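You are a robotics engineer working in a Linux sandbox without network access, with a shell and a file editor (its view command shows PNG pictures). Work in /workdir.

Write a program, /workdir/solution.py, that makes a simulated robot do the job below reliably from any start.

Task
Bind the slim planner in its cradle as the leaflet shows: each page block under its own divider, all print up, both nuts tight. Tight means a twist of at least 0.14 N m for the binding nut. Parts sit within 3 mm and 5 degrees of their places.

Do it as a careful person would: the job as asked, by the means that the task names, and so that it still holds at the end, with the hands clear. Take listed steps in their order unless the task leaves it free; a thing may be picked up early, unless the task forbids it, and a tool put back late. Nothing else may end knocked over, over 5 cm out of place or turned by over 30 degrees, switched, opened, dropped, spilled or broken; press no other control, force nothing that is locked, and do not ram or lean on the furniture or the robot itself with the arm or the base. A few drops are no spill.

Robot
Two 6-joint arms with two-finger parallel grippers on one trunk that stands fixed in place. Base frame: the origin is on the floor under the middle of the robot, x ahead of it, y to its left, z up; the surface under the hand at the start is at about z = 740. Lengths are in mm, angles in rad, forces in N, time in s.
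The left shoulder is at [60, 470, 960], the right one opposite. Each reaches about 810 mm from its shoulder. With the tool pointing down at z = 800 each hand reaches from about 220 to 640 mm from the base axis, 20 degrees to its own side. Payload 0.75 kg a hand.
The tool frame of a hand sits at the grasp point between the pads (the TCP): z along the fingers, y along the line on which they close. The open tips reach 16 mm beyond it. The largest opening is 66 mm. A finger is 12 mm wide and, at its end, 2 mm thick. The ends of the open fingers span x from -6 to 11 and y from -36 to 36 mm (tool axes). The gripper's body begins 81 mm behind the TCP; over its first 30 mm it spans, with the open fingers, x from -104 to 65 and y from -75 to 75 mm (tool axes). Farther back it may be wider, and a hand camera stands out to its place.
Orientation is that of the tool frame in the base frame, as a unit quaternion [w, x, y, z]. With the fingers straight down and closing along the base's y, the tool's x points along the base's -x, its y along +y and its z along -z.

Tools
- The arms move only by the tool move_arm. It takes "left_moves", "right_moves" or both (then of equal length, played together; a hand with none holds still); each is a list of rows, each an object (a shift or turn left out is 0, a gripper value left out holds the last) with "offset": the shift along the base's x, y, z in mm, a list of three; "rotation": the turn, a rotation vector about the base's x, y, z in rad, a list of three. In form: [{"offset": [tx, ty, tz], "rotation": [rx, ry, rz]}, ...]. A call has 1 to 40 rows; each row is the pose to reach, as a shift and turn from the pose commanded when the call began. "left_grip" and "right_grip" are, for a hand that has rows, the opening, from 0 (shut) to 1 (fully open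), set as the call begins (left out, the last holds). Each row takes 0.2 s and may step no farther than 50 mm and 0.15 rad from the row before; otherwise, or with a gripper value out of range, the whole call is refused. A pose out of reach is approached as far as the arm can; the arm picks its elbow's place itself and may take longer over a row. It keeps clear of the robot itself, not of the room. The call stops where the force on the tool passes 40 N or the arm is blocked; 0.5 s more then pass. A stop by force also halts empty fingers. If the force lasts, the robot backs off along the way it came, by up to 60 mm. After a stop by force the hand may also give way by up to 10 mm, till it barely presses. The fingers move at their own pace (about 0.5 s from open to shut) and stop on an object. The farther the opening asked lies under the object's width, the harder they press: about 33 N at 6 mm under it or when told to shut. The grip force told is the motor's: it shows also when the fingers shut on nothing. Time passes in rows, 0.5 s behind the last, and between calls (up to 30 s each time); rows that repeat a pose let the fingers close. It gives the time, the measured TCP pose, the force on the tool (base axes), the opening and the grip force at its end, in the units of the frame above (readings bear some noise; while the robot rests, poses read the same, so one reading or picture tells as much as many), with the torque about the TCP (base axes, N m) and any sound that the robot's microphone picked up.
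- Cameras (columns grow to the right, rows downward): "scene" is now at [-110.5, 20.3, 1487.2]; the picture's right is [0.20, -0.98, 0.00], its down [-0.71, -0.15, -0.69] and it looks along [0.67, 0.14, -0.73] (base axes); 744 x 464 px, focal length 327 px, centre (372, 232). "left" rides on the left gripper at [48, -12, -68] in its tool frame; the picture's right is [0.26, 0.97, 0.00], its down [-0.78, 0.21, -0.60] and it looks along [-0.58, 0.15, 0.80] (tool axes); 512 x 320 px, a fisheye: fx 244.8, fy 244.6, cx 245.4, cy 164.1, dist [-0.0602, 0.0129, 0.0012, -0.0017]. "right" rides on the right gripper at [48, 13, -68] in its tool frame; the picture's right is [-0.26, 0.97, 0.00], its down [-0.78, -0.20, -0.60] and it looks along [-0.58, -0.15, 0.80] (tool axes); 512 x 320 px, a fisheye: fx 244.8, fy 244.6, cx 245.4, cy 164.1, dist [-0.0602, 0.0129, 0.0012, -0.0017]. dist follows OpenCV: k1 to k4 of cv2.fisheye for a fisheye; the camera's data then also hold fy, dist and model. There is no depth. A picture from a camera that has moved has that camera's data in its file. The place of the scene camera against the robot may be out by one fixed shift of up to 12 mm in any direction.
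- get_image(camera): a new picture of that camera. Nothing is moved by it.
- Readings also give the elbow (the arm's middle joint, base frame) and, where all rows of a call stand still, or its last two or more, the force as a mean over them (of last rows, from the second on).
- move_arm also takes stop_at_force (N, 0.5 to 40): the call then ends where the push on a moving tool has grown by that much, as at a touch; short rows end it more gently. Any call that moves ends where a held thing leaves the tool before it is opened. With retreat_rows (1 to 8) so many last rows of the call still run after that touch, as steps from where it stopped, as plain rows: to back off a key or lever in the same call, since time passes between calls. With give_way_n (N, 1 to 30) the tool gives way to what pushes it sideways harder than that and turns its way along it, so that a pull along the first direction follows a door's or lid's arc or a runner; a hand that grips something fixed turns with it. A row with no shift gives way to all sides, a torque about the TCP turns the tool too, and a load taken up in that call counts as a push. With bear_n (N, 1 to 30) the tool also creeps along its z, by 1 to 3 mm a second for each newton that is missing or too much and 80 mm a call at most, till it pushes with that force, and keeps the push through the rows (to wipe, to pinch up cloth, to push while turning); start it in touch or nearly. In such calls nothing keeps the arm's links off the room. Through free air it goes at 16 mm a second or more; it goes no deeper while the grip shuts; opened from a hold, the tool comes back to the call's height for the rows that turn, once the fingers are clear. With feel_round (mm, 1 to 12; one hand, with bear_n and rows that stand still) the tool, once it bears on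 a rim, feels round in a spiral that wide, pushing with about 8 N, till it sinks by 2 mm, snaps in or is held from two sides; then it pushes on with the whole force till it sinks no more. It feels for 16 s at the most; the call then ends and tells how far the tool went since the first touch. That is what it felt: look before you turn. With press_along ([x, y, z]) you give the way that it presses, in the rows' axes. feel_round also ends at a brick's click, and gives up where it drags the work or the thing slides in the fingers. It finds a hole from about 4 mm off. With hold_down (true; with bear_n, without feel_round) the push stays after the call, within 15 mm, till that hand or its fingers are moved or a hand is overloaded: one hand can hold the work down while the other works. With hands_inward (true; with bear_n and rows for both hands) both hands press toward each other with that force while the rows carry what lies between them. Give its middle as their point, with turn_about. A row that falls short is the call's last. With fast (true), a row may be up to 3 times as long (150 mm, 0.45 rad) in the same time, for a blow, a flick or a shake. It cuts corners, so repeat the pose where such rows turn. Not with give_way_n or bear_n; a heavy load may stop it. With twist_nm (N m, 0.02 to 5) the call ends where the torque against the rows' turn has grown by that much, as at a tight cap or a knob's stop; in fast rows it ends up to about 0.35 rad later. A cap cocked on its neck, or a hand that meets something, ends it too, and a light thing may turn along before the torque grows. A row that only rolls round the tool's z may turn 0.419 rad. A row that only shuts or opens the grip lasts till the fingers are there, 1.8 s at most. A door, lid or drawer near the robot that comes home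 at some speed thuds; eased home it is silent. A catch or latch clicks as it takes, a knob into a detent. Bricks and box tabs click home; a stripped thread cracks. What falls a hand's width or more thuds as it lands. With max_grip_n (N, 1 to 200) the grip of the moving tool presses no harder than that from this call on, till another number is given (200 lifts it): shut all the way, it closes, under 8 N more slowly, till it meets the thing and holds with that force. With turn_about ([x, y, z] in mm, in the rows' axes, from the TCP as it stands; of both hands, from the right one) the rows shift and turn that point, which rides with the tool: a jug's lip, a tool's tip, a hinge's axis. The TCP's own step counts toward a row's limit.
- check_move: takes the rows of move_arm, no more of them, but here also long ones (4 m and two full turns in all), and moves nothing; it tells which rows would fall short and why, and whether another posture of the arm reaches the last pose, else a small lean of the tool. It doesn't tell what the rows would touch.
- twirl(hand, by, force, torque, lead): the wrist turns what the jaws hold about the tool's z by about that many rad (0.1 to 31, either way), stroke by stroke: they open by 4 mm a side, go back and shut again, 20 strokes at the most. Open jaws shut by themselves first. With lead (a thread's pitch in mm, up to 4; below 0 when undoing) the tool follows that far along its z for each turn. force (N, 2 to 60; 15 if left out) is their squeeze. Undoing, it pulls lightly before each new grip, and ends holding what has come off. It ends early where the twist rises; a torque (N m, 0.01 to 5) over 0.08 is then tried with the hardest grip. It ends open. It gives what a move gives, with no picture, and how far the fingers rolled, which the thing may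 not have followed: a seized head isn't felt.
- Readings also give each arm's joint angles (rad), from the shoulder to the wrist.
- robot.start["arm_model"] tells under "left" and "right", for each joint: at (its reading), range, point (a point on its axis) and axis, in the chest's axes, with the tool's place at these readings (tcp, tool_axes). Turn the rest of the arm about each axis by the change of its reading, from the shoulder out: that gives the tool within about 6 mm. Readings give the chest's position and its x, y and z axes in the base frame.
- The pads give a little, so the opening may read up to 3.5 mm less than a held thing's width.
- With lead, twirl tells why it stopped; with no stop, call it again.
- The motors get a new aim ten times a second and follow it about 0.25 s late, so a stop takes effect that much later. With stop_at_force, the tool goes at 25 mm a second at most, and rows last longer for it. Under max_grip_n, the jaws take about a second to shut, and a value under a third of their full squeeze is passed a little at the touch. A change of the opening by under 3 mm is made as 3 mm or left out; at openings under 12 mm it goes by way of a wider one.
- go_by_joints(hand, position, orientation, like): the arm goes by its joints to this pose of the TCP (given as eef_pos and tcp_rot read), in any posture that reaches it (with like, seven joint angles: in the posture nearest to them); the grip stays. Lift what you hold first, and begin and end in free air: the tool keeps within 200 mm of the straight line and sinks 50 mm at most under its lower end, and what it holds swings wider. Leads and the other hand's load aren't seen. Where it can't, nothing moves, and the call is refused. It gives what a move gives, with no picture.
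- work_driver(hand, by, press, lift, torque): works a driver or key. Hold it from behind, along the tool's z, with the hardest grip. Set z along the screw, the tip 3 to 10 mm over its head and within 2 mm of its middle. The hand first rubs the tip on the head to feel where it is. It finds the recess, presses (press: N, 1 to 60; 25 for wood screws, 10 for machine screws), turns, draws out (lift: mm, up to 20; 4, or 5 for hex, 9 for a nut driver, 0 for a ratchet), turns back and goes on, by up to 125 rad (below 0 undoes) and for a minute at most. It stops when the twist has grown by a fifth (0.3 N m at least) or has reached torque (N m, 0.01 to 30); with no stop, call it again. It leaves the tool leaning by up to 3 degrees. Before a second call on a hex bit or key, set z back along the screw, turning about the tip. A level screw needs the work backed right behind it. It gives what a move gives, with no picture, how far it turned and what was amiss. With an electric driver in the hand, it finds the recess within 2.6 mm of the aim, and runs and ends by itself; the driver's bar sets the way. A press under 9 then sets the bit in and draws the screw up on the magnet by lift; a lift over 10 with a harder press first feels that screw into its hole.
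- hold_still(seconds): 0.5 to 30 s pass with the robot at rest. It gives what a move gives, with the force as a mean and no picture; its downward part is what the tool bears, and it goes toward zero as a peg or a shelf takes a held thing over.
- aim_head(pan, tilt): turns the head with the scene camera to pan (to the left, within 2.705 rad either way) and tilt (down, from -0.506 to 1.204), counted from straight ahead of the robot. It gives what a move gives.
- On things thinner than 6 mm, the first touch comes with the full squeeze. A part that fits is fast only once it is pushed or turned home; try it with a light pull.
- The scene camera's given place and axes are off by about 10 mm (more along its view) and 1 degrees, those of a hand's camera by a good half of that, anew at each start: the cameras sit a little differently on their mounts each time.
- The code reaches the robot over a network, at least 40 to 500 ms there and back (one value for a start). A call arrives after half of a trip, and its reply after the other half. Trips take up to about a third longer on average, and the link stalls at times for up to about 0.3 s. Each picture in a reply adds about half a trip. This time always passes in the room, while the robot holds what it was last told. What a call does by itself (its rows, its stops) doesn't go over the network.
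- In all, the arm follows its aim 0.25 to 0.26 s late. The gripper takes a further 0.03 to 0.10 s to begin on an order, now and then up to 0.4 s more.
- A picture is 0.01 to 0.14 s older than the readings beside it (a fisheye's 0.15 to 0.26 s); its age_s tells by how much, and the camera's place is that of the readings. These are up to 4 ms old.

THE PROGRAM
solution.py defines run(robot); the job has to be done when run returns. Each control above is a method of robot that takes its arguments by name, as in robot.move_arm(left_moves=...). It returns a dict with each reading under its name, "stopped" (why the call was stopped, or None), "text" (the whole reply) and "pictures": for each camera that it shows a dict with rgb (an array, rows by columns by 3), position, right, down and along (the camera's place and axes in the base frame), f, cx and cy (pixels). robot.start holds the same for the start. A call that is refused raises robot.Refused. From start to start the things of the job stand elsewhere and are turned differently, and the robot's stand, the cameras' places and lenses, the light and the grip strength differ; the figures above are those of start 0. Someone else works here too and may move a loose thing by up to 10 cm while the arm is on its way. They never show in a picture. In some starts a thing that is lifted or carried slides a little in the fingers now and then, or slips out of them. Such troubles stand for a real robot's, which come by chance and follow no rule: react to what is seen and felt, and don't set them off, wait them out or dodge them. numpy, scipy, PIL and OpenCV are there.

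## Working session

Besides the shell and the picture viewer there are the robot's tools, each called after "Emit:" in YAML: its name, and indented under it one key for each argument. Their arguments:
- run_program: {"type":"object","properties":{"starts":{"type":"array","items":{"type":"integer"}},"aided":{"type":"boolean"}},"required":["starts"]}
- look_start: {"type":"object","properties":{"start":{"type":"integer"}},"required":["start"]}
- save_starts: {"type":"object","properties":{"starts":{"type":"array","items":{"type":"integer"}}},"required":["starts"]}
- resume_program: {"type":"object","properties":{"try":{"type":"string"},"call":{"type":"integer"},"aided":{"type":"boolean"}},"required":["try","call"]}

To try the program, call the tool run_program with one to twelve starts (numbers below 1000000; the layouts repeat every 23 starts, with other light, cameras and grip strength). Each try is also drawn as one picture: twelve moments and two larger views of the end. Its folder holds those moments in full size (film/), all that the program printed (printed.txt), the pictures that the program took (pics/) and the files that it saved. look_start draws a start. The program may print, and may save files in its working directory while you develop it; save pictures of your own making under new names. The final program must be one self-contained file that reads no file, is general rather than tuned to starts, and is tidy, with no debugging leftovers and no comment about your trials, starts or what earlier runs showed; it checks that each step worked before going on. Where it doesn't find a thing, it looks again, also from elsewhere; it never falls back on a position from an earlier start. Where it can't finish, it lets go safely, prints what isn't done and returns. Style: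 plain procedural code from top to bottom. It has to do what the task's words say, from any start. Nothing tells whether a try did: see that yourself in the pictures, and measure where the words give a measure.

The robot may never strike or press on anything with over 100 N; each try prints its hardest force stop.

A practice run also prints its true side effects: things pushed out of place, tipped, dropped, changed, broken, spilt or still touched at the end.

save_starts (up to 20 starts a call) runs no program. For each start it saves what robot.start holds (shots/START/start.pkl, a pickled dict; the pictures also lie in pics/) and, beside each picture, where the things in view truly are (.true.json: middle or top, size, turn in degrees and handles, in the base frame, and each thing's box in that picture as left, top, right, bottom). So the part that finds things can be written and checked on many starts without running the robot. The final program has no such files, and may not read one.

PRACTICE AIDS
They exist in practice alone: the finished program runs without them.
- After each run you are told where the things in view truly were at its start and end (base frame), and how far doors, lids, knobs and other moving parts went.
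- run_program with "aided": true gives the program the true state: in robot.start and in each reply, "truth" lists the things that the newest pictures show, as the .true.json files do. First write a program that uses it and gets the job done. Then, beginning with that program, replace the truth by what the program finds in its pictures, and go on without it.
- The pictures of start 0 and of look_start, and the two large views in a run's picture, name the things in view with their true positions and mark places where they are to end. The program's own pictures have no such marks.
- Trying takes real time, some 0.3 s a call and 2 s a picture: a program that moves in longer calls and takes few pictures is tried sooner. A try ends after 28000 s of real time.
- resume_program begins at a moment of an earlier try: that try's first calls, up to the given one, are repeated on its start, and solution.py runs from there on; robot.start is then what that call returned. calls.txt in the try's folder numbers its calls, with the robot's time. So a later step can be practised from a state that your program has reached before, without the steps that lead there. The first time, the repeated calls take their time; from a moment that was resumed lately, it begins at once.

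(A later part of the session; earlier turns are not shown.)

```bash
cd /workdir && ls && ls dev src runs && cat src/a_geom.py src/b_arm.py dev/hooks.py dev/exp.py dev/b.sh
```

```text
__pycache__
dev
m.png
m1.png
pics
runs
shots
solution.py
src
start0
dev:
an1.pkl
an1.py
an2.py
an3.py
an4.py
an5.py
an6.py
an7.py
b.sh
base.py
cal0.pkl
cal1.pkl
cal2.pkl
cal3.pkl
cal6.pkl
exp.py
geo.py
hooks.py
kin.py
mont.py
plot.py
scenefit.py
vis0.py

runs:
002_start1
003_start0
004_start0
005_start0
006_start1
007_start0
007_start1
009_start0
009_start1
009_start2
009_start3
009_start6

src:
a_geom.py
b_arm.py
import itertools
from types import SimpleNamespace

import cv2
import numpy as np
from scipy.ndimage import gaussian_filter1d, map_coordinates
from scipy.optimize import least_squares
from scipy.spatial.transform import Rotation


class Trouble(Exception):
    """A step did not work out; the text tells which."""


# ---------------------------------------------------------------- poses (4 x 4, mm and rad)

def shift(x=0.0, y=0.0, z=0.0):
    pose = np.eye(4)
    pose[:3, 3] = x, y, z
    return pose


def turn(axis, angle):
    """A turn about the x, y or z axis."""
    i = 'xyz'.index(axis)
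    j, k = (i + 1) % 3, (i + 2) % 3
    pose = np.eye(4)
    pose[j, j] = pose[k, k] = np.cos(angle)
    pose[k, j] = np.sin(angle)
    pose[j, k] = -pose[k, j]
    return pose


def twist(six):
    """The pose for a shift and a rotation vector."""
    pose = shift(*six[:3])
    pose[:3, :3] = Rotation.from_rotvec(six[3:6]).as_matrix()
    return pose


def inverse(pose):
    back = np.eye(4)
    back[:3, :3] = pose[:3, :3].T
    back[:3, 3] = -pose[:3, :3].T @ pose[:3, 3]
    return back


def apply(pose, points):
    return np.asarray(points, float) @ pose[:3, :3].T + pose[:3, 3]


def gap(goal, pose):
    """The shift and the rotation vector that lead from pose to goal."""
    rotation = Rotation.from_matrix(goal[:3, :3] @ pose[:3, :3].T).as_rotvec()
    return np.r_[goal[:3, 3] - pose[:3, 3], rotation]


def heading(pose):
    return np.arctan2(pose[1, 0], pose[0, 0])


def tilt(pose):
    return np.arccos(np.clip(pose[2, 2], -1, 1))


def level(pose):
    """The pose without its tilt."""
    return shift(*pose[:3, 3]) @ turn('z', heading(pose))


def at_height(pose, z):
    return shift(z=z - pose[2, 3]) @ pose


def leaning(pitch, roll=0.0):
    """Fingers down and leaning ahead (+x) by pitch, closing along y, with the camera ahead of them."""
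    return turn('x', roll) @ turn('y', -pitch) @ turn('x', np.pi)


# ---------------------------------------------------------------- the arms

UPPER_ARM, FOREARM, HAND = (59.5, 300.0), 300.0, 199.8
FULL_OPENING = 66.0
JOINT_LOW = np.array([-3.0, -1.7, 0.36, -2.9, 0.12, -2.98])
JOINT_HIGH = np.array([3.0, 1.2, 3.0, 2.9, 2.1, 2.98])
JOINT_SCATTER = np.array([0.8, 2.0, 2.5, 2.0, 2.5, 2.5]) / 1000
JOINT_SETS = [np.flatnonzero(used) for used in itertools.product((0, 1), repeat=6) if any(used)]


def make_arm(robot, name):
    side = 1 if name == 'left' else -1
    shoulder = np.add(robot.start['arm_model'][name]['point'][1], robot.start['chest position'])
    right, along = np.array([0.2562 * side, 0.9666, 0.0]), np.array([-0.577, 0.153 * side, 0.802])
    mount = shift(47.8, -12.3 * side, -67.7)
    mount[:3, :3] = Rotation.from_matrix(np.c_[right, np.cross(along, right), along]).as_matrix()
    arm = SimpleNamespace(robot=robot, name=name, side=side, shoulder=shoulder, mount=mount, zero=np.zeros(6))
    take_reading(arm, robot.start)
    arm.aim = arm.joints.copy()
    return arm


def forward(arm, joints):
    """The tool's pose at these joint angles, and the pose of each joint's axis (along its z)."""
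    waist = shift(*arm.shoulder) @ turn('z', -arm.side * joints[0])
    upper = waist @ turn('y', joints[1])
    fore = upper @ shift(UPPER_ARM[0], 0, UPPER_ARM[1]) @ turn('y', joints[2])
    wrist = fore @ shift(z=FOREARM) @ turn('z', -arm.side * joints[3])
    hand = wrist @ turn('y', joints[4])
    tool = hand @ turn('z', -arm.side * joints[5]) @ shift(z=HAND)
    axes = [-arm.side * waist[:3, 2], upper[:3, 1], fore[:3, 1], -arm.side * wrist[:3, 2], hand[:3, 1],
            -arm.side * tool[:3, 2]]
    return tool, np.array(axes), np.array([link[:3, 3] for link in (waist, upper, fore, wrist, hand, hand)])


def jacobian(arm, joints, point):
    """How a point that rides with the tool shifts, and the tool turns, with each joint."""
    _, axes, pivots = forward(arm, joints)
    return np.c_[np.cross(axes, point - pivots), axes].T


def joints_for(arm, tool):
    """The joint readings at which the tool truly has this pose, or None if it is out of reach."""
    out = apply(tool, [0, 0, -HAND]) - arm.shoulder
    upper, span = np.hypot(*UPPER_ARM), np.linalg.norm(out)
    if not 100 < span < upper + FOREARM:
        return None
    bearing, slope = np.arctan2(out[1], out[0]), np.arctan2(np.hypot(out[0], out[1]), out[2])
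    shoulder = slope - np.arccos((upper ** 2 + span ** 2 - FOREARM ** 2) / (2 * upper * span)) - np.arctan2(*UPPER_ARM)
    fore = slope + np.arccos((FOREARM ** 2 + span ** 2 - upper ** 2) / (2 * FOREARM * span))
    wrist = (inverse(turn('z', bearing) @ turn('y', fore)) @ tool)[:3, :3]
    swivel, bend, roll = np.arctan2(wrist[1, 2], wrist[0, 2]), np.arccos(wrist[2, 2]), np.arctan2(wrist[2, 1], -wrist[2, 0])
    joints = np.array([-arm.side * bearing, shoulder, fore - shoulder, -arm.side * swivel, bend, -arm.side * roll])
    joints -= arm.zero
    return joints if (joints > JOINT_LOW).all() and (joints < JOINT_HIGH).all() else None


def in_reach(arm, tool, spare=0.12):
    """Whether the arm gets there with so many rad to spare in every joint."""
    joints = joints_for(arm, tool)
    return joints is not None and (joints > JOINT_LOW + spare).all() and (joints < JOINT_HIGH - spare).all()


def take_reading(arm, reply):
    """Keeps the opening, and the joint angles refined by the finer reading of the tool's pose."""
    joints = np.delete(reply[arm.name + '_joint angles'], 2)
    read = shift(*reply[arm.name + '_eef_pos'])
    read[:3, :3] = Rotation.from_quat(np.roll(reply[arm.name + '_tcp_rot'], -1)).as_matrix()
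    weight = np.array([0.01, 0.01, 0.01, 1, 1, 1])
    slope = jacobian(arm, joints, read[:3, 3]) * weight[:, None]
    arm.joints = joints + np.linalg.solve(slope.T @ slope + np.eye(6), slope.T @ (gap(read, forward(arm, joints)[0]) * weight))
    arm.opening = reply[arm.name + '_grip_width']
    arm.reply = reply


def tool_pose(arm):
    return forward(arm, arm.joints + arm.zero)[0]


def friction_lead(arm, joints, way):
    """How far each motor's aim must lie from its joint to move it this way (1, -1; 0 to leave it at rest)."""
    sag = 4.4e-5 * np.linalg.norm((forward(arm, joints)[0][:3, 3] - arm.shoulder)[:2])
    middle = np.array([0.0, -sag - 0.001, -0.008, 0.0, 0.0, 0.0])
    return middle + way * np.array([0.002, sag - 0.002, 0.006, 0.003, 0.004, 0.004])


def send(arm, aims, **options):
    """Plays a list of motor aims (joint angles) as rows, in as many calls as that takes."""
    poses, last = [], arm.aim
    for aim in aims:
        step = gap(forward(arm, aim)[0], forward(arm, last)[0])
        count = int(max(np.linalg.norm(step[:3]) / 42, np.linalg.norm(step[3:]) / 0.13)) + 1
        poses += [last + (aim - last) * (i + 1) / count for i in range(count)]
        last = aim
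    for first in range(0, len(poses), 22):
        batch, start = poses[first:first + 22], forward(arm, arm.aim)[0]
        steps = [gap(forward(arm, aim)[0], start) for aim in batch]
        rows = [{'offset': step[:3].tolist(), 'rotation': step[3:].tolist()} for step in steps]
        reply = arm.robot.move_arm(**{arm.name + '_moves': rows}, **options)
        take_reading(arm, reply)
        arm.aim = batch[-1]
        if reply['stopped'] or 'out of reach' in reply['text']:
            arm.aim = arm.joints.copy()
            raise Trouble(f"the {arm.name} arm did not get through: {reply['stopped'] or 'out of reach'}")


def follow(arm, path, **options):
    """Takes the joints along a path, each led by its friction the way that it is going."""
    aims, last = [], arm.joints
    for joints in path:
        aims.append(joints + friction_lead(arm, joints, np.clip((joints - last) / 0.002, -1, 1)))
        last = joints
    send(arm, aims, **options)


def travel(arm, goal, step=35.0, **options):
    """Moves the tool to a pose: the wrist in a straight line, or by the joints where it has to unwind."""
    end = joints_for(arm, goal)
    if end is None:
        raise Trouble(f'a place is out of the {arm.name} arm\'s reach')
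    to_tool = shift(z=HAND)
    start = tool_pose(arm) @ inverse(to_tool)
    way = gap(goal @ inverse(to_tool), start)
    count = int(max(np.linalg.norm(way[:3]) / step, np.linalg.norm(way[3:]) / 0.11)) + 1
    path = []
    for share in np.arange(1, count + 1) / count:
        wrist = twist(way * share) @ shift(*-start[:3, 3]) @ start
        path.append(joints_for(arm, shift(*start[:3, 3]) @ wrist @ to_tool))
    if any(joints is None for joints in path) or np.abs(np.diff([arm.joints] + path, axis=0)).max() > 0.6:
        count = int(max(count, np.abs(end - arm.joints).max() / 0.12)) + 1
        path = list(np.linspace(arm.joints, end, count + 1)[1:])
    follow(arm, path, **options)


def nudge(arm, error, point, tolerance):
    """One small correction, made with those joints that are likely to leave the least error."""
    slope = jacobian(arm, arm.joints + arm.zero, point) / tolerance[:, None]
    wanted, best = error / tolerance, None
    for used in JOINT_SETS:
        part = slope[:, used]
        step = np.linalg.solve(part.T @ part + np.eye(len(used)) * 100, part.T @ wanted)
        left = np.sum((wanted - part @ step) ** 2) + np.sum((part * JOINT_SCATTER[used]) ** 2) + 100 * step @ step
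        if best is None or left < best[0]:
            best = left, used, step
    step = np.zeros(6)
    step[best[1]] = best[2]
    way = np.sign(step)
    lead, present = friction_lead(arm, arm.joints, way), arm.aim - arm.joints
    lead += way * np.clip(way * (present - lead), 0, 0.012)
    send(arm, [arm.joints + step + lead])


def settle(arm, goal, tolerance, held=np.eye(4), tries=10):
    """Corrects until what is held at this place in the tool lies within tolerance (x, y, z, tilt, heading) of goal."""
    tolerance = np.array(tolerance)[[0, 0, 1, 2, 2, 3]]
    for attempt in range(tries + 1):
        now = tool_pose(arm) @ held
        error = gap(goal, now)
        if np.hypot(*error[:2]) < tolerance[0] and (np.abs(error) < tolerance).all():
            return True
        if attempt < tries:
            nudge(arm, error, now[:3, 3], tolerance)
    return False


def set_grip(arm, opening, force=200, wait=3):
    """Opens or shuts the fingers to so many mm while the arm rests."""
    rest = arm.joints + friction_lead(arm, arm.joints, 0)
    send(arm, [rest] * wait, max_grip_n=force, **{arm.name + '_grip': min(opening / FULL_OPENING, 1.0)})


def jump(arm, goal):
    """Goes to a pose in free air by its joints, which also makes the motors' aim known exactly."""
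    arm.aim = joints_for(arm, goal)
    pose = forward(arm, arm.aim)[0]
    orientation = np.roll(Rotation.from_matrix(pose[:3, :3]).as_quat(), 1)
    take_reading(arm, arm.robot.go_by_joints(hand=arm.name, position=pose[:3, 3].tolist(),
                                             orientation=orientation.tolist(), like=np.insert(arm.aim, 2, 0).tolist()))




# ===== development hooks (not part of the final program)
import pickle, time, traceback
from PIL import Image
np.set_printoptions(precision=2, suppress=True, linewidth=200)
LOG=[]
def dump(): pickle.dump(LOG,open('log.pkl','wb'))
def run(robot):
    rng=np.random.default_rng(0); arms=[make_arm(robot,n) for n in('left','right')]
    for arm in arms: jump(arm,shift(330,380*arm.side,950)@leaning(0)@turn('z',np.pi))
    _send=send
    def logged(arm,aims,**k):
        q0=arm.joints.copy(); a0=arm.aim.copy(); _send(arm,aims,**k); LOG.append((arm.name,q0,a0,arm.aim.copy(),arm.joints.copy()))
    globals()['send']=logged
    for arm in arms:
        base=shift(477,3,880)@leaning(.52)
        travel(arm,base); print(gap(base,tool_pose(arm)))
        for i in range(30):
            goal=shift(*rng.uniform(-10,10,3))@base@twist(np.r_[0,0,0,rng.uniform(-.03,.03,3)])
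            if i%2==0: travel(arm,goal)
            else: goal=shift(*rng.uniform(-1.5,1.5,2),0)@tool_pose(arm)
            errs=[]
            for k in range(12):
                e=gap(goal,tool_pose(arm)); errs.append(f'{np.hypot(*e[:2]):.1f}/{e[2]:.1f}/{e[5]*1000:.0f}')
                if settle(arm,goal,(.4,1.5,.02,.005),tries=0): break
                settle(arm,goal,(.4,1.5,.02,.005),tries=1)
            print(arm.name,len(errs)-1,' '.join(errs))
        travel(arm,shift(420,330*arm.side,950)@leaning(.4))
    dump()
cd /workdir; cat src/*.py dev/hooks.py ${1:-dev/exp.py} > solution.py; python3 -m py_compile solution.py
```

Emit:
run_program:
  starts: [0]
  aided: true

```text
start 0: the program ran to its end; ended at 370 s after 345 calls; force stops 0; side effects: none; picture: runs/010_start0/film.png
truly, at the start (base frame, mm): page block middle [480.0, -207.0, 760.0], turned -90.0 degrees; tab divider middle [480.0, 299.0, 758.0], turned -90.0 degrees; page block middle [622.0, 270.0, 760.0], turned 0.0 degrees; tab divider middle [480.0, -121.0, 758.0], turned -90.0 degrees; page block middle [480.0, 213.0, 760.0], turned -90.0 degrees; tab divider middle [480.0, -301.0, 758.0], turned -90.0 degrees; page block middle [622.0, 80.0, 760.0], turned 0.0 degrees; tab divider middle [480.0, 119.0, 758.0], turned -90.0 degrees; planner front cover middle [625.0, -110.0, 758.0], turned 0.0 degrees; binding nut middle [674.0, -305.0, 754.0], turned 144.0 degrees; binding nut middle [579.0, -237.0, 754.0], turned -172.0 degrees; planner back cover middle [485.0, 0.0, 788.0], turned -90.0 degrees; binding board middle [525.0, 0.0, 753.0], turned -90.0 degrees
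truly, at the end (base frame, mm): page block middle [480.0, -207.0, 760.0], turned -90.0 degrees; tab divider middle [480.0, 299.0, 758.0], turned -90.0 degrees; page block middle [622.0, 270.0, 760.0], turned 0.0 degrees; tab divider middle [480.0, -121.0, 758.0], turned -90.0 degrees; page block middle [480.0, 213.0, 760.0], turned -90.0 degrees; tab divider middle [480.0, -301.0, 758.0], turned -90.0 degrees; page block middle [622.0, 80.0, 760.0], turned 0.0 degrees; tab divider middle [480.0, 119.0, 758.0], turned -90.0 degrees; planner front cover middle [625.0, -110.0, 758.0], turned 0.0 degrees; binding nut middle [674.0, -305.0, 754.0], turned 144.0 degrees; binding nut middle [579.0, -237.0, 754.0], turned -172.0 degrees; planner back cover middle [485.0, 0.0, 788.0], turned -90.0 degrees; binding board middle [525.0, 0.0, 753.0], turned -90.0 degrees
 0.2/1.1/-1
left 3 1.5/0.0/0 0.9/-0.6/1 0.7/-0.1/-0 0.3/1.2/-1
left 2 1.2/2.3/1 0.7/-0.4/-1 0.1/-0.1/1
left 7 0.7/0.0/0 1.1/1.1/-2 0.9/0.2/-2 0.8/3.1/-1 0.5/-0.9/-2 0.6/-1.8/-3 0.4/-0.4/3 0.3/-0.5/-2
[ 1.01  1.03  2.91  0.01 -0.01  0.  ]
right 1 1.3/-0.7/-2 0.1/-0.3/-3
right 11 1.8/0.0/0 0.6/0.5/2 0.5/0.5/2 0.5/0.5/-3 0.8/0.5/4 0.6/0.1/5 0.6/-0.4/1 0.7/-0.2/1 1.6/0.5/3 1.0/-0.2/-2 1.2/-1.6/1 1.4/1.4/2
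right 1 0.7/3.6/0 0.3/0.7/3
right 6 1.3/0.0/0 0.6/-2.6/0 0.8/5.1/0 0.2/2.5/4 0.6/-5.3/1 1.0/2.4/4 0.1/1.3/-2
right 2 0.5/-2.4/3 0.4/-0.0/-1 0.4/0.8/-0
right 7 0.6/0.0/0 0.6/-0.1/0 2.0/0.6/7 1.0/-0.1/3 1.7/-1.4/-3 1.2/1.4/1 1.2/0.7/2 0.3/-0.2/-2
right 4 1.6/3.0/-3 2.1/-2.9/5 1.0/1.0/-2 0.4/0.8/6 0.4/0.6/-3
right 3 0.5/0.0/0 0.6/-0.2/-1 1.2/0.4/-2 0.1/-0.1/-1
right 1 0.6/-1.7/-1 0.3/1.5/2
right 3 2.0/0.0/0 0.5/-0.4/2 0.6/-0.3/1 0.3/0.9/-1
right 8 2.1/3.9/-3 0.4/2.2/6 0.6/-1.4/0 0.1/1.6/0 1.4/1.0/3 0.5/-0.0/-1 0.7/0.3/-0 1.4/1.6/2 0.3/0.7/1
right 0 0.2/0.0/0
right 4 1.1/-1.2/-1 0.5/2.3/-0 0.9/0.6/0 0.5/-0.3/1 0.2/0.4/3
right 4 0.9/0.0/0 0.6/0.5/1 0.5/2.1/-3 0.6/-0.2/4 0.4/0.4/-0
right 5 1.8/4.6/2 1.0/-2.1/-3 0.9/1.3/0 0.6/2.0/0 0.5/-2.4/1 0.3/0.8/2
right 0 0.2/0.0/0
right 5 1.7/0.7/-2 1.4/1.4/3 1.1/-1.4/2 0.8/2.6/1 0.4/-2.6/2 0.3/-0.6/3
right 5 1.5/0.0/0 2.0/6.3/6 1.3/0.8/-5 0.5/-0.9/1 0.4/-0.2/4 0.2/1.2/-2
right 9 2.4/2.7/-2 0.8/-1.4/-1 1.0/1.5/-0 1.2/0.6/5 1.3/0.8/-1 1.0/2.4/-1 0.6/0.5/-0 0.9/2.0/1 0.7/-1.0/1 0.1/0.7/-0
right 9 1.5/0.0/0 0.6/1.0/2 0.6/-0.9/1 0.3/-1.8/2 0.4/-1.8/2 0.4/-1.8/-4 1.0/-1.7/3 0.9/1.1/-1 1.5/4.4/-1 0.4/1.1/4
right 11 0.8/-0.9/1 0.6/0.3/1 0.3/1.6/-3 1.0/-0.3/-5 0.9/1.2/3 0.9/1.4/2 0.6/2.7/1 0.8/-1.7/0 0.8/5.3/1 0.2/-0.7/0 0.5/-2.2/0 0.5/2.6/-0
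right 11 0.7/0.0/0 1.0/1.6/-0 1.1/2.1/-1 0.8/-0.2/-2 0.9/-0.7/-1 2.3/1.5/4 0.8/-0.4/-2 1.1/0.6/-4 0.6/-0.0/4 0.8/4.0/-1 0.4/-2.1/-3 0.9/2.2/2
right 11 0.8/-1.2/4 1.9/0.6/-1 0.7/2.5/-1 0.8/-0.4/0 0.2/-1.9/-1 1.0/0.9/-2 0.2/1.1/-1 0.1/1.0/-0 0.2/1.1/-0 0.2/1.2/-0 0.3/1.3/-0 0.3/-0.4/-2
right 6 1.3/0.0/0 1.3/3.2/-0 1.2/-2.8/-1 1.5/2.8/4 0.9/-2.2/-3 1.0/0.2/-5 0.3/0.8/1
right 2 2.0/4.1/-3 0.7/-2.3/2 0.3/0.1/-3
right 5 1.3/0.0/0 0.6/0.8/-2 0.6/0.0/-4 0.3/1.4/7 0.1/1.8/1 0.2/-0.2/-1
right 9 2.1/3.7/3 1.1/1.0/-3 0.9/0.8/1 0.9/3.0/1 0.8/-0.1/1 0.8/-1.2/-2 0.9/1.3/-1 0.4/3.2/-3 0.8/-1.1/3 0.4/-0.3/-2
right 1 1.6/0.0/0 0.3/1.5/0
right 8 0.9/-1.1/3 0.9/-0.5/-5 0.7/0.6/2 0.7/0.5/1 2.0/1.1/-6 0.7/-2.8/-2 1.4/3.9/-3 2.5/2.3/3 0.4/-1.4/-3
right 5 0.6/0.0/0 0.9/-1.8/-2 0.4/1.8/-2 0.6/1.8/5 0.9/3.1/-4 0.3/-1.3/2
```

```bash
cd /workdir && cat runs/010_start0/printed.txt | head -40; cat dev/vis0.py dev/geo.py dev/mont.py dev/plot.py
```

```text
[ 1.22 -0.73  2.4  -0.   -0.   -0.  ]
left 5 1.1/1.7/-1 0.9/1.5/0 0.7/0.1/-2 0.5/-0.8/-3 0.4/-0.7/-3 0.3/-0.8/2
left 8 1.8/0.0/0 1.2/-0.6/1 1.6/-2.1/0 1.1/0.4/-3 0.9/-0.4/1 0.6/0.2/1 0.5/0.1/2 1.0/-1.1/2 0.4/-0.8/0
left 4 1.4/2.1/3 0.8/-1.0/2 1.2/-0.9/1 1.0/-1.2/-1 0.4/-0.0/-2
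left 8 2.1/0.0/0 1.0/0.2/2 0.9/0.0/2 0.9/-1.1/-6 0.7/-0.4/-3 0.7/-0.4/4 1.0/-1.1/-5 1.1/-0.4/-1 0.1/1.2/-0
left 1 0.8/0.2/-1 0.2/1.1/2
left 5 0.6/0.0/0 0.4/-1.8/-1 0.5/2.1/-1 0.8/-0.6/-2 0.2/-1.0/-5 0.2/-1.0/-0
left 6 0.7/1.4/2 0.3/-2.1/3 0.5/0.1/-0 1.0/0.7/-2 0.8/2.5/-3 1.5/2.2/5 0.2/0.1/2
left 1 1.2/0.0/0 0.3/-0.2/-2
left 9 0.7/-0.5/-2 0.7/-1.5/-3 1.4/-0.8/1 0.8/0.8/-1 0.8/0.8/-1 1.2/-0.1/-0 0.4/0.1/-1 0.5/0.0/-0 1.2/-1.2/0 0.3/-0.4/-1
left 1 1.3/0.0/0 0.3/-0.3/-4
left 1 1.7/0.8/-2 0.3/-0.4/1
left 11 0.9/0.0/0 0.8/-0.1/0 1.3/3.0/1 1.4/-2.9/-1 1.0/3.2/-3 0.6/2.0/0 0.6/0.2/-1 0.6/0.1/-1 0.5/0.2/-1 0.4/-1.6/-1 0.6/1.0/-3 1.1/2.0/3
left 3 0.7/-2.2/2 1.1/-0.6/1 0.6/-0.4/1 0.2/0.2/2
left 9 1.8/0.0/0 1.4/1.7/-3 0.5/-0.1/4 0.6/-0.4/-2 0.5/-0.5/-2 0.7/0.9/-3 0.5/2.3/0 0.5/0.2/3 0.4/0.5/-3 0.4/-0.5/-0
left 7 1.2/0.1/-3 0.8/-0.3/-2 0.7/0.1/-2 1.0/-1.0/-2 0.4/-0.5/-2 0.4/-0.6/5 0.5/-0.9/-1 0.2/1.4/-4
left 4 1.5/0.0/0 0.5/-0.2/-1 0.5/0.3/-2 0.8/-0.4/-1 0.3/1.1/1
left 9 1.2/2.6/1 0.9/0.1/-2 0.6/-0.0/-2 0.8/2.3/2 0.9/1.4/3 0.7/-1.4/-5 0.3/-2.6/2 0.6/-0.3/2 1.2/0.9/-1 0.4/-0.2/-1
left 4 1.1/0.0/0 0.5/1.1/1 0.9/0.9/0 0.5/0.1/-0 0.3/1.0/-1
left 3 0.4/1.9/-3 0.8/2.8/6 1.2/0.7/-1 0.4/-0.5/-1
left 1 1.4/0.0/0 0.0/-0.2/-2
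left 5 1.4/-0.3/-1 1.3/-2.0/3 0.4/1.3/4 1.1/0.9/-3 0.6/0.1/-1 0.3/-0.0/-0
left 2 1.3/0.0/0 0.5/0.2/-2 0.3/0.2/3
left 6 0.8/-0.2/1 0.6/-0.0/-3 0.7/-0.0/3 0.5/2.2/-0 0.8/1.3/-2 0.2/-1.5/-2 0.2/0.5/2
left 11 1.3/0.0/0 0.9/0.6/0 0.6/0.8/-0 0.7/0.7/0 0.4/0.7/0 0.4/2.1/-2 0.8/2.1/-4 1.0/-2.3/1 1.9/3.1/-3 1.3/2.2/-2 0.6/0.9/4 0.6/-0.3/-5
left 4 2.5/1.7/1 1.2/7.0/-4 0.6/-0.3/-0 1.1/3.2/0 0.4/-1.0/1
left 1 1.3/0.0/0 0.4/-0.5/-0
left 3 0.4/0.1/-0 1.1/1.2/4 1.0/-0.2/-4 0.2/1.1/-1
left 3 1.5/0.0/0 0.9/-0.6/1 0.7/-0.1/-0 0.3/1.2/-1
left 2 1.2/2.3/1 0.7/-0.4/-1 0.1/-0.1/1
left 7 0.7/0.0/0 1.1/1.1/-2 0.9/0.2/-2 0.8/3.1/-1 0.5/-0.9/-2 0.6/-1.8/-3 0.4/-0.4/3 0.3/-0.5/-2
[ 1.01  1.03  2.91  0.01 -0.01  0.  ]
right 1 1.3/-0.7/-2 0.1/-0.3/-3
right 11 1.8/0.0/0 0.6/0.5/2 0.5/0.5/2 0.5/0.5/-3 0.8/0.5/4 0.6/0.1/5 0.6/-0.4/1 0.7/-0.2/1 1.6/0.5/3 1.0/-0.2/-2 1.2/-1.6/1 1.4/1.4/2
right 1 0.7/3.6/0 0.3/0.7/3
right 6 1.3/0.0/0 0.6/-2.6/0 0.8/5.1/0 0.2/2.5/4 0.6/-5.3/1 1.0/2.4/4 0.1/1.3/-2
right 2 0.5/-2.4/3 0.4/-0.0/-1 0.4/0.8/-0
right 7 0.6/0.0/0 0.6/-0.1/0 2.0/0.6/7 1.0/-0.1/3 1.7/-1.4/-3 1.2/1.4/1 1.2/0.7/2 0.3/-0.2/-2
right 4 1.6/3.0/-3 2.1/-2.9/5 1.0/1.0/-2 0.4/0.8/6 0.4/0.6/-3
right 3 0.5/0.0/0 0.6/-0.2/-1 1.2/0.4/-2 0.1/-0.1/-1
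import numpy as np, cv2, pickle
from scipy.spatial.transform import Rotation as Rot
from scipy.optimize import least_squares
from PIL import Image
def camT(pic):
    T=np.eye(4); R=np.array([pic['right'],pic['down'],pic['along']]).T
    u,s,v=np.linalg.svd(R); T[:3,:3]=u@v; T[:3,3]=pic['position']; return T
def tf(T,P): return np.asarray(P)@T[:3,:3].T+T[:3,3]
def inv(T):
    I=np.eye(4); I[:3,:3]=T[:3,:3].T; I[:3,3]=-T[:3,:3].T@T[:3,3]; return I
def se3(x):
    T=np.eye(4); T[:3,:3]=Rot.from_rotvec(x[3:]).as_matrix(); T[:3,3]=x[:3]; return T
def proj(pic,P):
    P=np.asarray(P,float)
    if 'dist' not in pic: return P[...,:2]/P[...,2:]*pic['f']+[pic['cx'],pic['cy']]
    r=np.hypot(P[...,0],P[...,1])+1e-9; t=np.arctan2(r,P[...,2]); k=pic['dist']; t2=t*t
    s=t*(1+t2*(k[0]+t2*(k[1]+t2*(k[2]+t2*k[3]))))/r
    return np.stack([P[...,0]*s*pic['f']+pic['cx'],P[...,1]*s*pic['fy']+pic['cy']],-1)
def rays(pic,uv):
    uv=np.asarray(uv,float)
    x=(uv[...,0]-pic['cx'])/pic['f']; y=(uv[...,1]-pic['cy'])/pic.get('fy',pic['f'])
    if 'dist' not in pic:
        d=np.stack([x,y,np.ones_like(x)],-1); return d/np.linalg.norm(d,axis=-1,keepdims=True)
    td=np.hypot(x,y)+1e-9; t=td.copy(); k=pic['dist']
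    for _ in range(12):
        t2=t*t; t=td/(1+t2*(k[0]+t2*(k[1]+t2*(k[2]+t2*k[3]))))
    s=np.sin(t)/td
    return np.stack([x*s,y*s,np.cos(t)],-1)
def onplane(pic,T,uv,z):
    d=rays(pic,uv)@T[:3,:3].T; return T[:3,3]+d*((z-T[2,3])/d[...,2])[...,None]
def ortho(pic,T,z,x0,x1,y0,y1,res=4):
    X,Y=np.meshgrid(np.arange(x1,x0,-1/res),np.arange(y1,y0,-1/res),indexing='ij')
    uv=proj(pic,tf(inv(T),np.stack([X,Y,X*0+z],-1))).astype(np.float32)
    return cv2.remap(pic['rgb'],uv[...,0],uv[...,1],cv2.INTER_CUBIC)
def loadpics(run):
    L=pickle.load(open(f'/workdir/runs/{run}/log.pkl','rb'))
    return [e for e in L if e['kind']=='pic']
import sys; sys.path.insert(0,'/workdir/dev')
from vis0 import *
from scipy.ndimage import map_coordinates, gaussian_filter1d
np.set_printoptions(precision=2,suppress=True,linewidth=200)
def rect(L,W,z=0,step=2,m=2):
    P=[];N=[]
    for s in(-1,1):
        for x in np.arange(-L/2+m,L/2-m+.01,step): P.append([x,s*W/2,z]);N.append([0,s,0])
        for y in np.arange(-W/2+m,W/2-m+.01,step): P.append([s*L/2,y,z]);N.append([s,0,0])
    return np.array(P,float),np.array(N,float)
def edges(pic,img,T,P,N,w):
    a=proj(pic,tf(T,P)); t=proj(pic,tf(T,P+np.cross(N,[0,0,1])*.1))-a; o=proj(pic,tf(T,P+N*.1))-a
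    n=np.stack([t[:,1],-t[:,0]],1); n/=np.linalg.norm(n,axis=1,keepdims=True); n*=np.sign((n*o).sum(1))[:,None]
    s=np.arange(-w,w+.01,.25); uv=a[:,None]+n[:,None]*s[None,:,None]
    pr=map_coordinates(img,[uv[...,1],uv[...,0]],order=1,mode='nearest')
    g=-gaussian_filter1d(pr,3,axis=1,order=1)*4
    k=g.argmax(1); ok=(k>0)&(k<len(s)-1)&(g.max(1)>6)&(a[:,0]>3)&(a[:,0]<508)&(a[:,1]>3)&(a[:,1]<316)
    k=np.clip(k,1,len(s)-2); i=np.arange(len(k)); d=(g[i,k-1]-g[i,k+1])/(2*(g[i,k-1]-2*g[i,k]+g[i,k+1])-1e-9)
    return a+n*(s[k]+d*.25)[:,None],n,ok
def fit(pic,img,T,P,N,ws=(25,12,6,3,2)):
    for w in ws:
        e,n,ok=edges(pic,img,T,P,N,w)
        f=lambda x:((proj(pic,tf(T@se3(x),P[ok]))-e[ok])*n[ok]).sum(1)
        r=least_squares(f,np.zeros(6),loss='cauchy',f_scale=max(.3,w/6)); T=T@se3(r.x)
    return T,r.fun,ok
def chroma(pic,c):
    c=np.array(c,float); c-=c.mean(); c/=np.linalg.norm(c); return pic['rgb'].astype(np.float32)@c
def at(x,y,z,yaw=0): return se3(np.array([x,y,z,0,0,np.radians(yaw)]))
if __name__=='__main__':
    E=loadpics('005_start0'); out=[]
    for i,c,L,W,O in [(6,[0,1,1],156,60,at(485,0,766)),(8,[0,.5,1],148,51,at(480,123,759)),(9,[0,1,0],148,51,at(480,213,764)),(10,[1,0,.2],148,51,at(480,303,759))]:
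        pic=E[i]['pic']; C=camT(pic); P,N=rect(L,W)
        img=chroma(pic,c)
        best=None
        for dx in(-10,0,10):
          for dy in(-10,0,10):
            T,res,ok=fit(pic,img,inv(C)@O@at(dx,dy,0),P,N,(10,6,3,2))
            sc=(np.abs(res)<.5).sum()
            if best is None or sc>best[0]: best=(sc,T,res,ok)
        sc,T,res,ok=best
        Ct=O@inv(T); D=Ct@inv(C)
        print(i,sc,len(P),np.median(np.abs(res)),'cam err',Ct[:3,3]-C[:3,3],np.degrees(Rot.from_matrix(D[:3,:3]).as_rotvec()))
        o=ortho(pic,inv(T),0,-90,90,-45,45,5).copy()
        for x in range(-90,91,10): cv2.line(o,(0,(90-x)*5),(8,(90-x)*5),(255,255,255))
        for y in range(-40,41,10): cv2.line(o,((45-y)*5,0),((45-y)*5,8),(255,255,255))
        cv2.rectangle(o,(int((45-W/2)*5),int((90-L/2)*5)),(int((45+W/2)*5),int((90+L/2)*5)),(255,0,0))
        out.append(o)
        if i!=6:
            g=ortho(pic,inv(T),0,-90,90,-45,45,5).max(2)
            for x0 in(-54,54):
                r0=(90-x0)*5; sub=g[r0-50:r0+50,110:190].astype(float); th=(np.percentile(sub,70)+sub.min())/2
                n,lab,st,cen=cv2.connectedComponentsWithStats((sub<th).astype(np.uint8))
                for k in range(1,n):
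                    if st[k,4]>200: print('   hole',90-(r0-50+cen[k,1])/5,45-(110+cen[k,0])/5,'d',2*np.sqrt(st[k,4]/np.pi)/5)
    Image.fromarray(np.hstack(out)).save('/workdir/m.png')
import sys
from PIL import Image, ImageDraw
def mont(files,out,cols=3,scale=1.0,rot=True):
    ims=[]
    for f in files:
        im=Image.open(f).convert('RGB')
        if rot and 'scene' not in f and ('left' in f or 'right' in f): im=im.rotate(180)
        if scale!=1: im=im.resize((int(im.width*scale),int(im.height*scale)),Image.LANCZOS)
        ImageDraw.Draw(im).text((2,2),f.split('/')[-1],fill=(255,255,0))
        ims.append(im)
    w=max(i.width for i in ims);h=max(i.height for i in ims)
    rows=(len(ims)+cols-1)//cols
    W=Image.new('RGB',(w*min(cols,len(ims)),h*rows))
    for k,i in enumerate(ims): W.paste(i,((k%cols)*w,(k//cols)*h))
    W.save(out)
if __name__=='__main__':
    mont(sys.argv[3:],'/workdir/m.png',int(sys.argv[1]),float(sys.argv[2]))
import numpy as np, cv2
from PIL import Image
def scatter(series,w=310,h=230,title='',lines=False):
    im=np.full((h,w,3),255,np.uint8)
    X=np.concatenate([np.asarray(s[0],float) for s in series]);Y=np.concatenate([np.asarray(s[1],float) for s in series])
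    x0,x1,y0,y1=X.min(),X.max()+1e-9,Y.min(),Y.max()+1e-9
    f=lambda x,y:(int(35+(x-x0)/(x1-x0)*(w-45)),int(h-20-(y-y0)/(y1-y0)*(h-40)))
    if x0<0<x1: cv2.line(im,f(0,y0),f(0,y1),(200,200,200))
    if y0<0<y1: cv2.line(im,f(x0,0),f(x1,0),(200,200,200))
    for s,c in zip(series,[(220,0,0),(0,0,220),(0,150,0),(200,120,0),(150,0,150),(0,0,0)]*3):
        pts=[f(x,y) for x,y in zip(s[0],s[1])]
        for p in pts: cv2.circle(im,p,1,c,-1)
        if lines: cv2.polylines(im,[np.array(pts)],False,c)
    for t,p in[(f'{y1:.3g}',(0,24)),(f'{y0:.3g}',(0,h-20)),(f'{x0:.3g}',(30,h-5)),(f'{x1:.3g}',(w-40,h-5)),(title,(60,12))]: cv2.putText(im,t,p,0,.38,(0,0,0))
    return im
def grid(ims,cols,out='/workdir/m.png'):
    ims=list(ims)
    while len(ims)%cols: ims.append(ims[0]*0)
    Image.fromarray(np.vstack([np.hstack(ims[i:i+cols]) for i in range(0,len(ims),cols)])).save(out)
```

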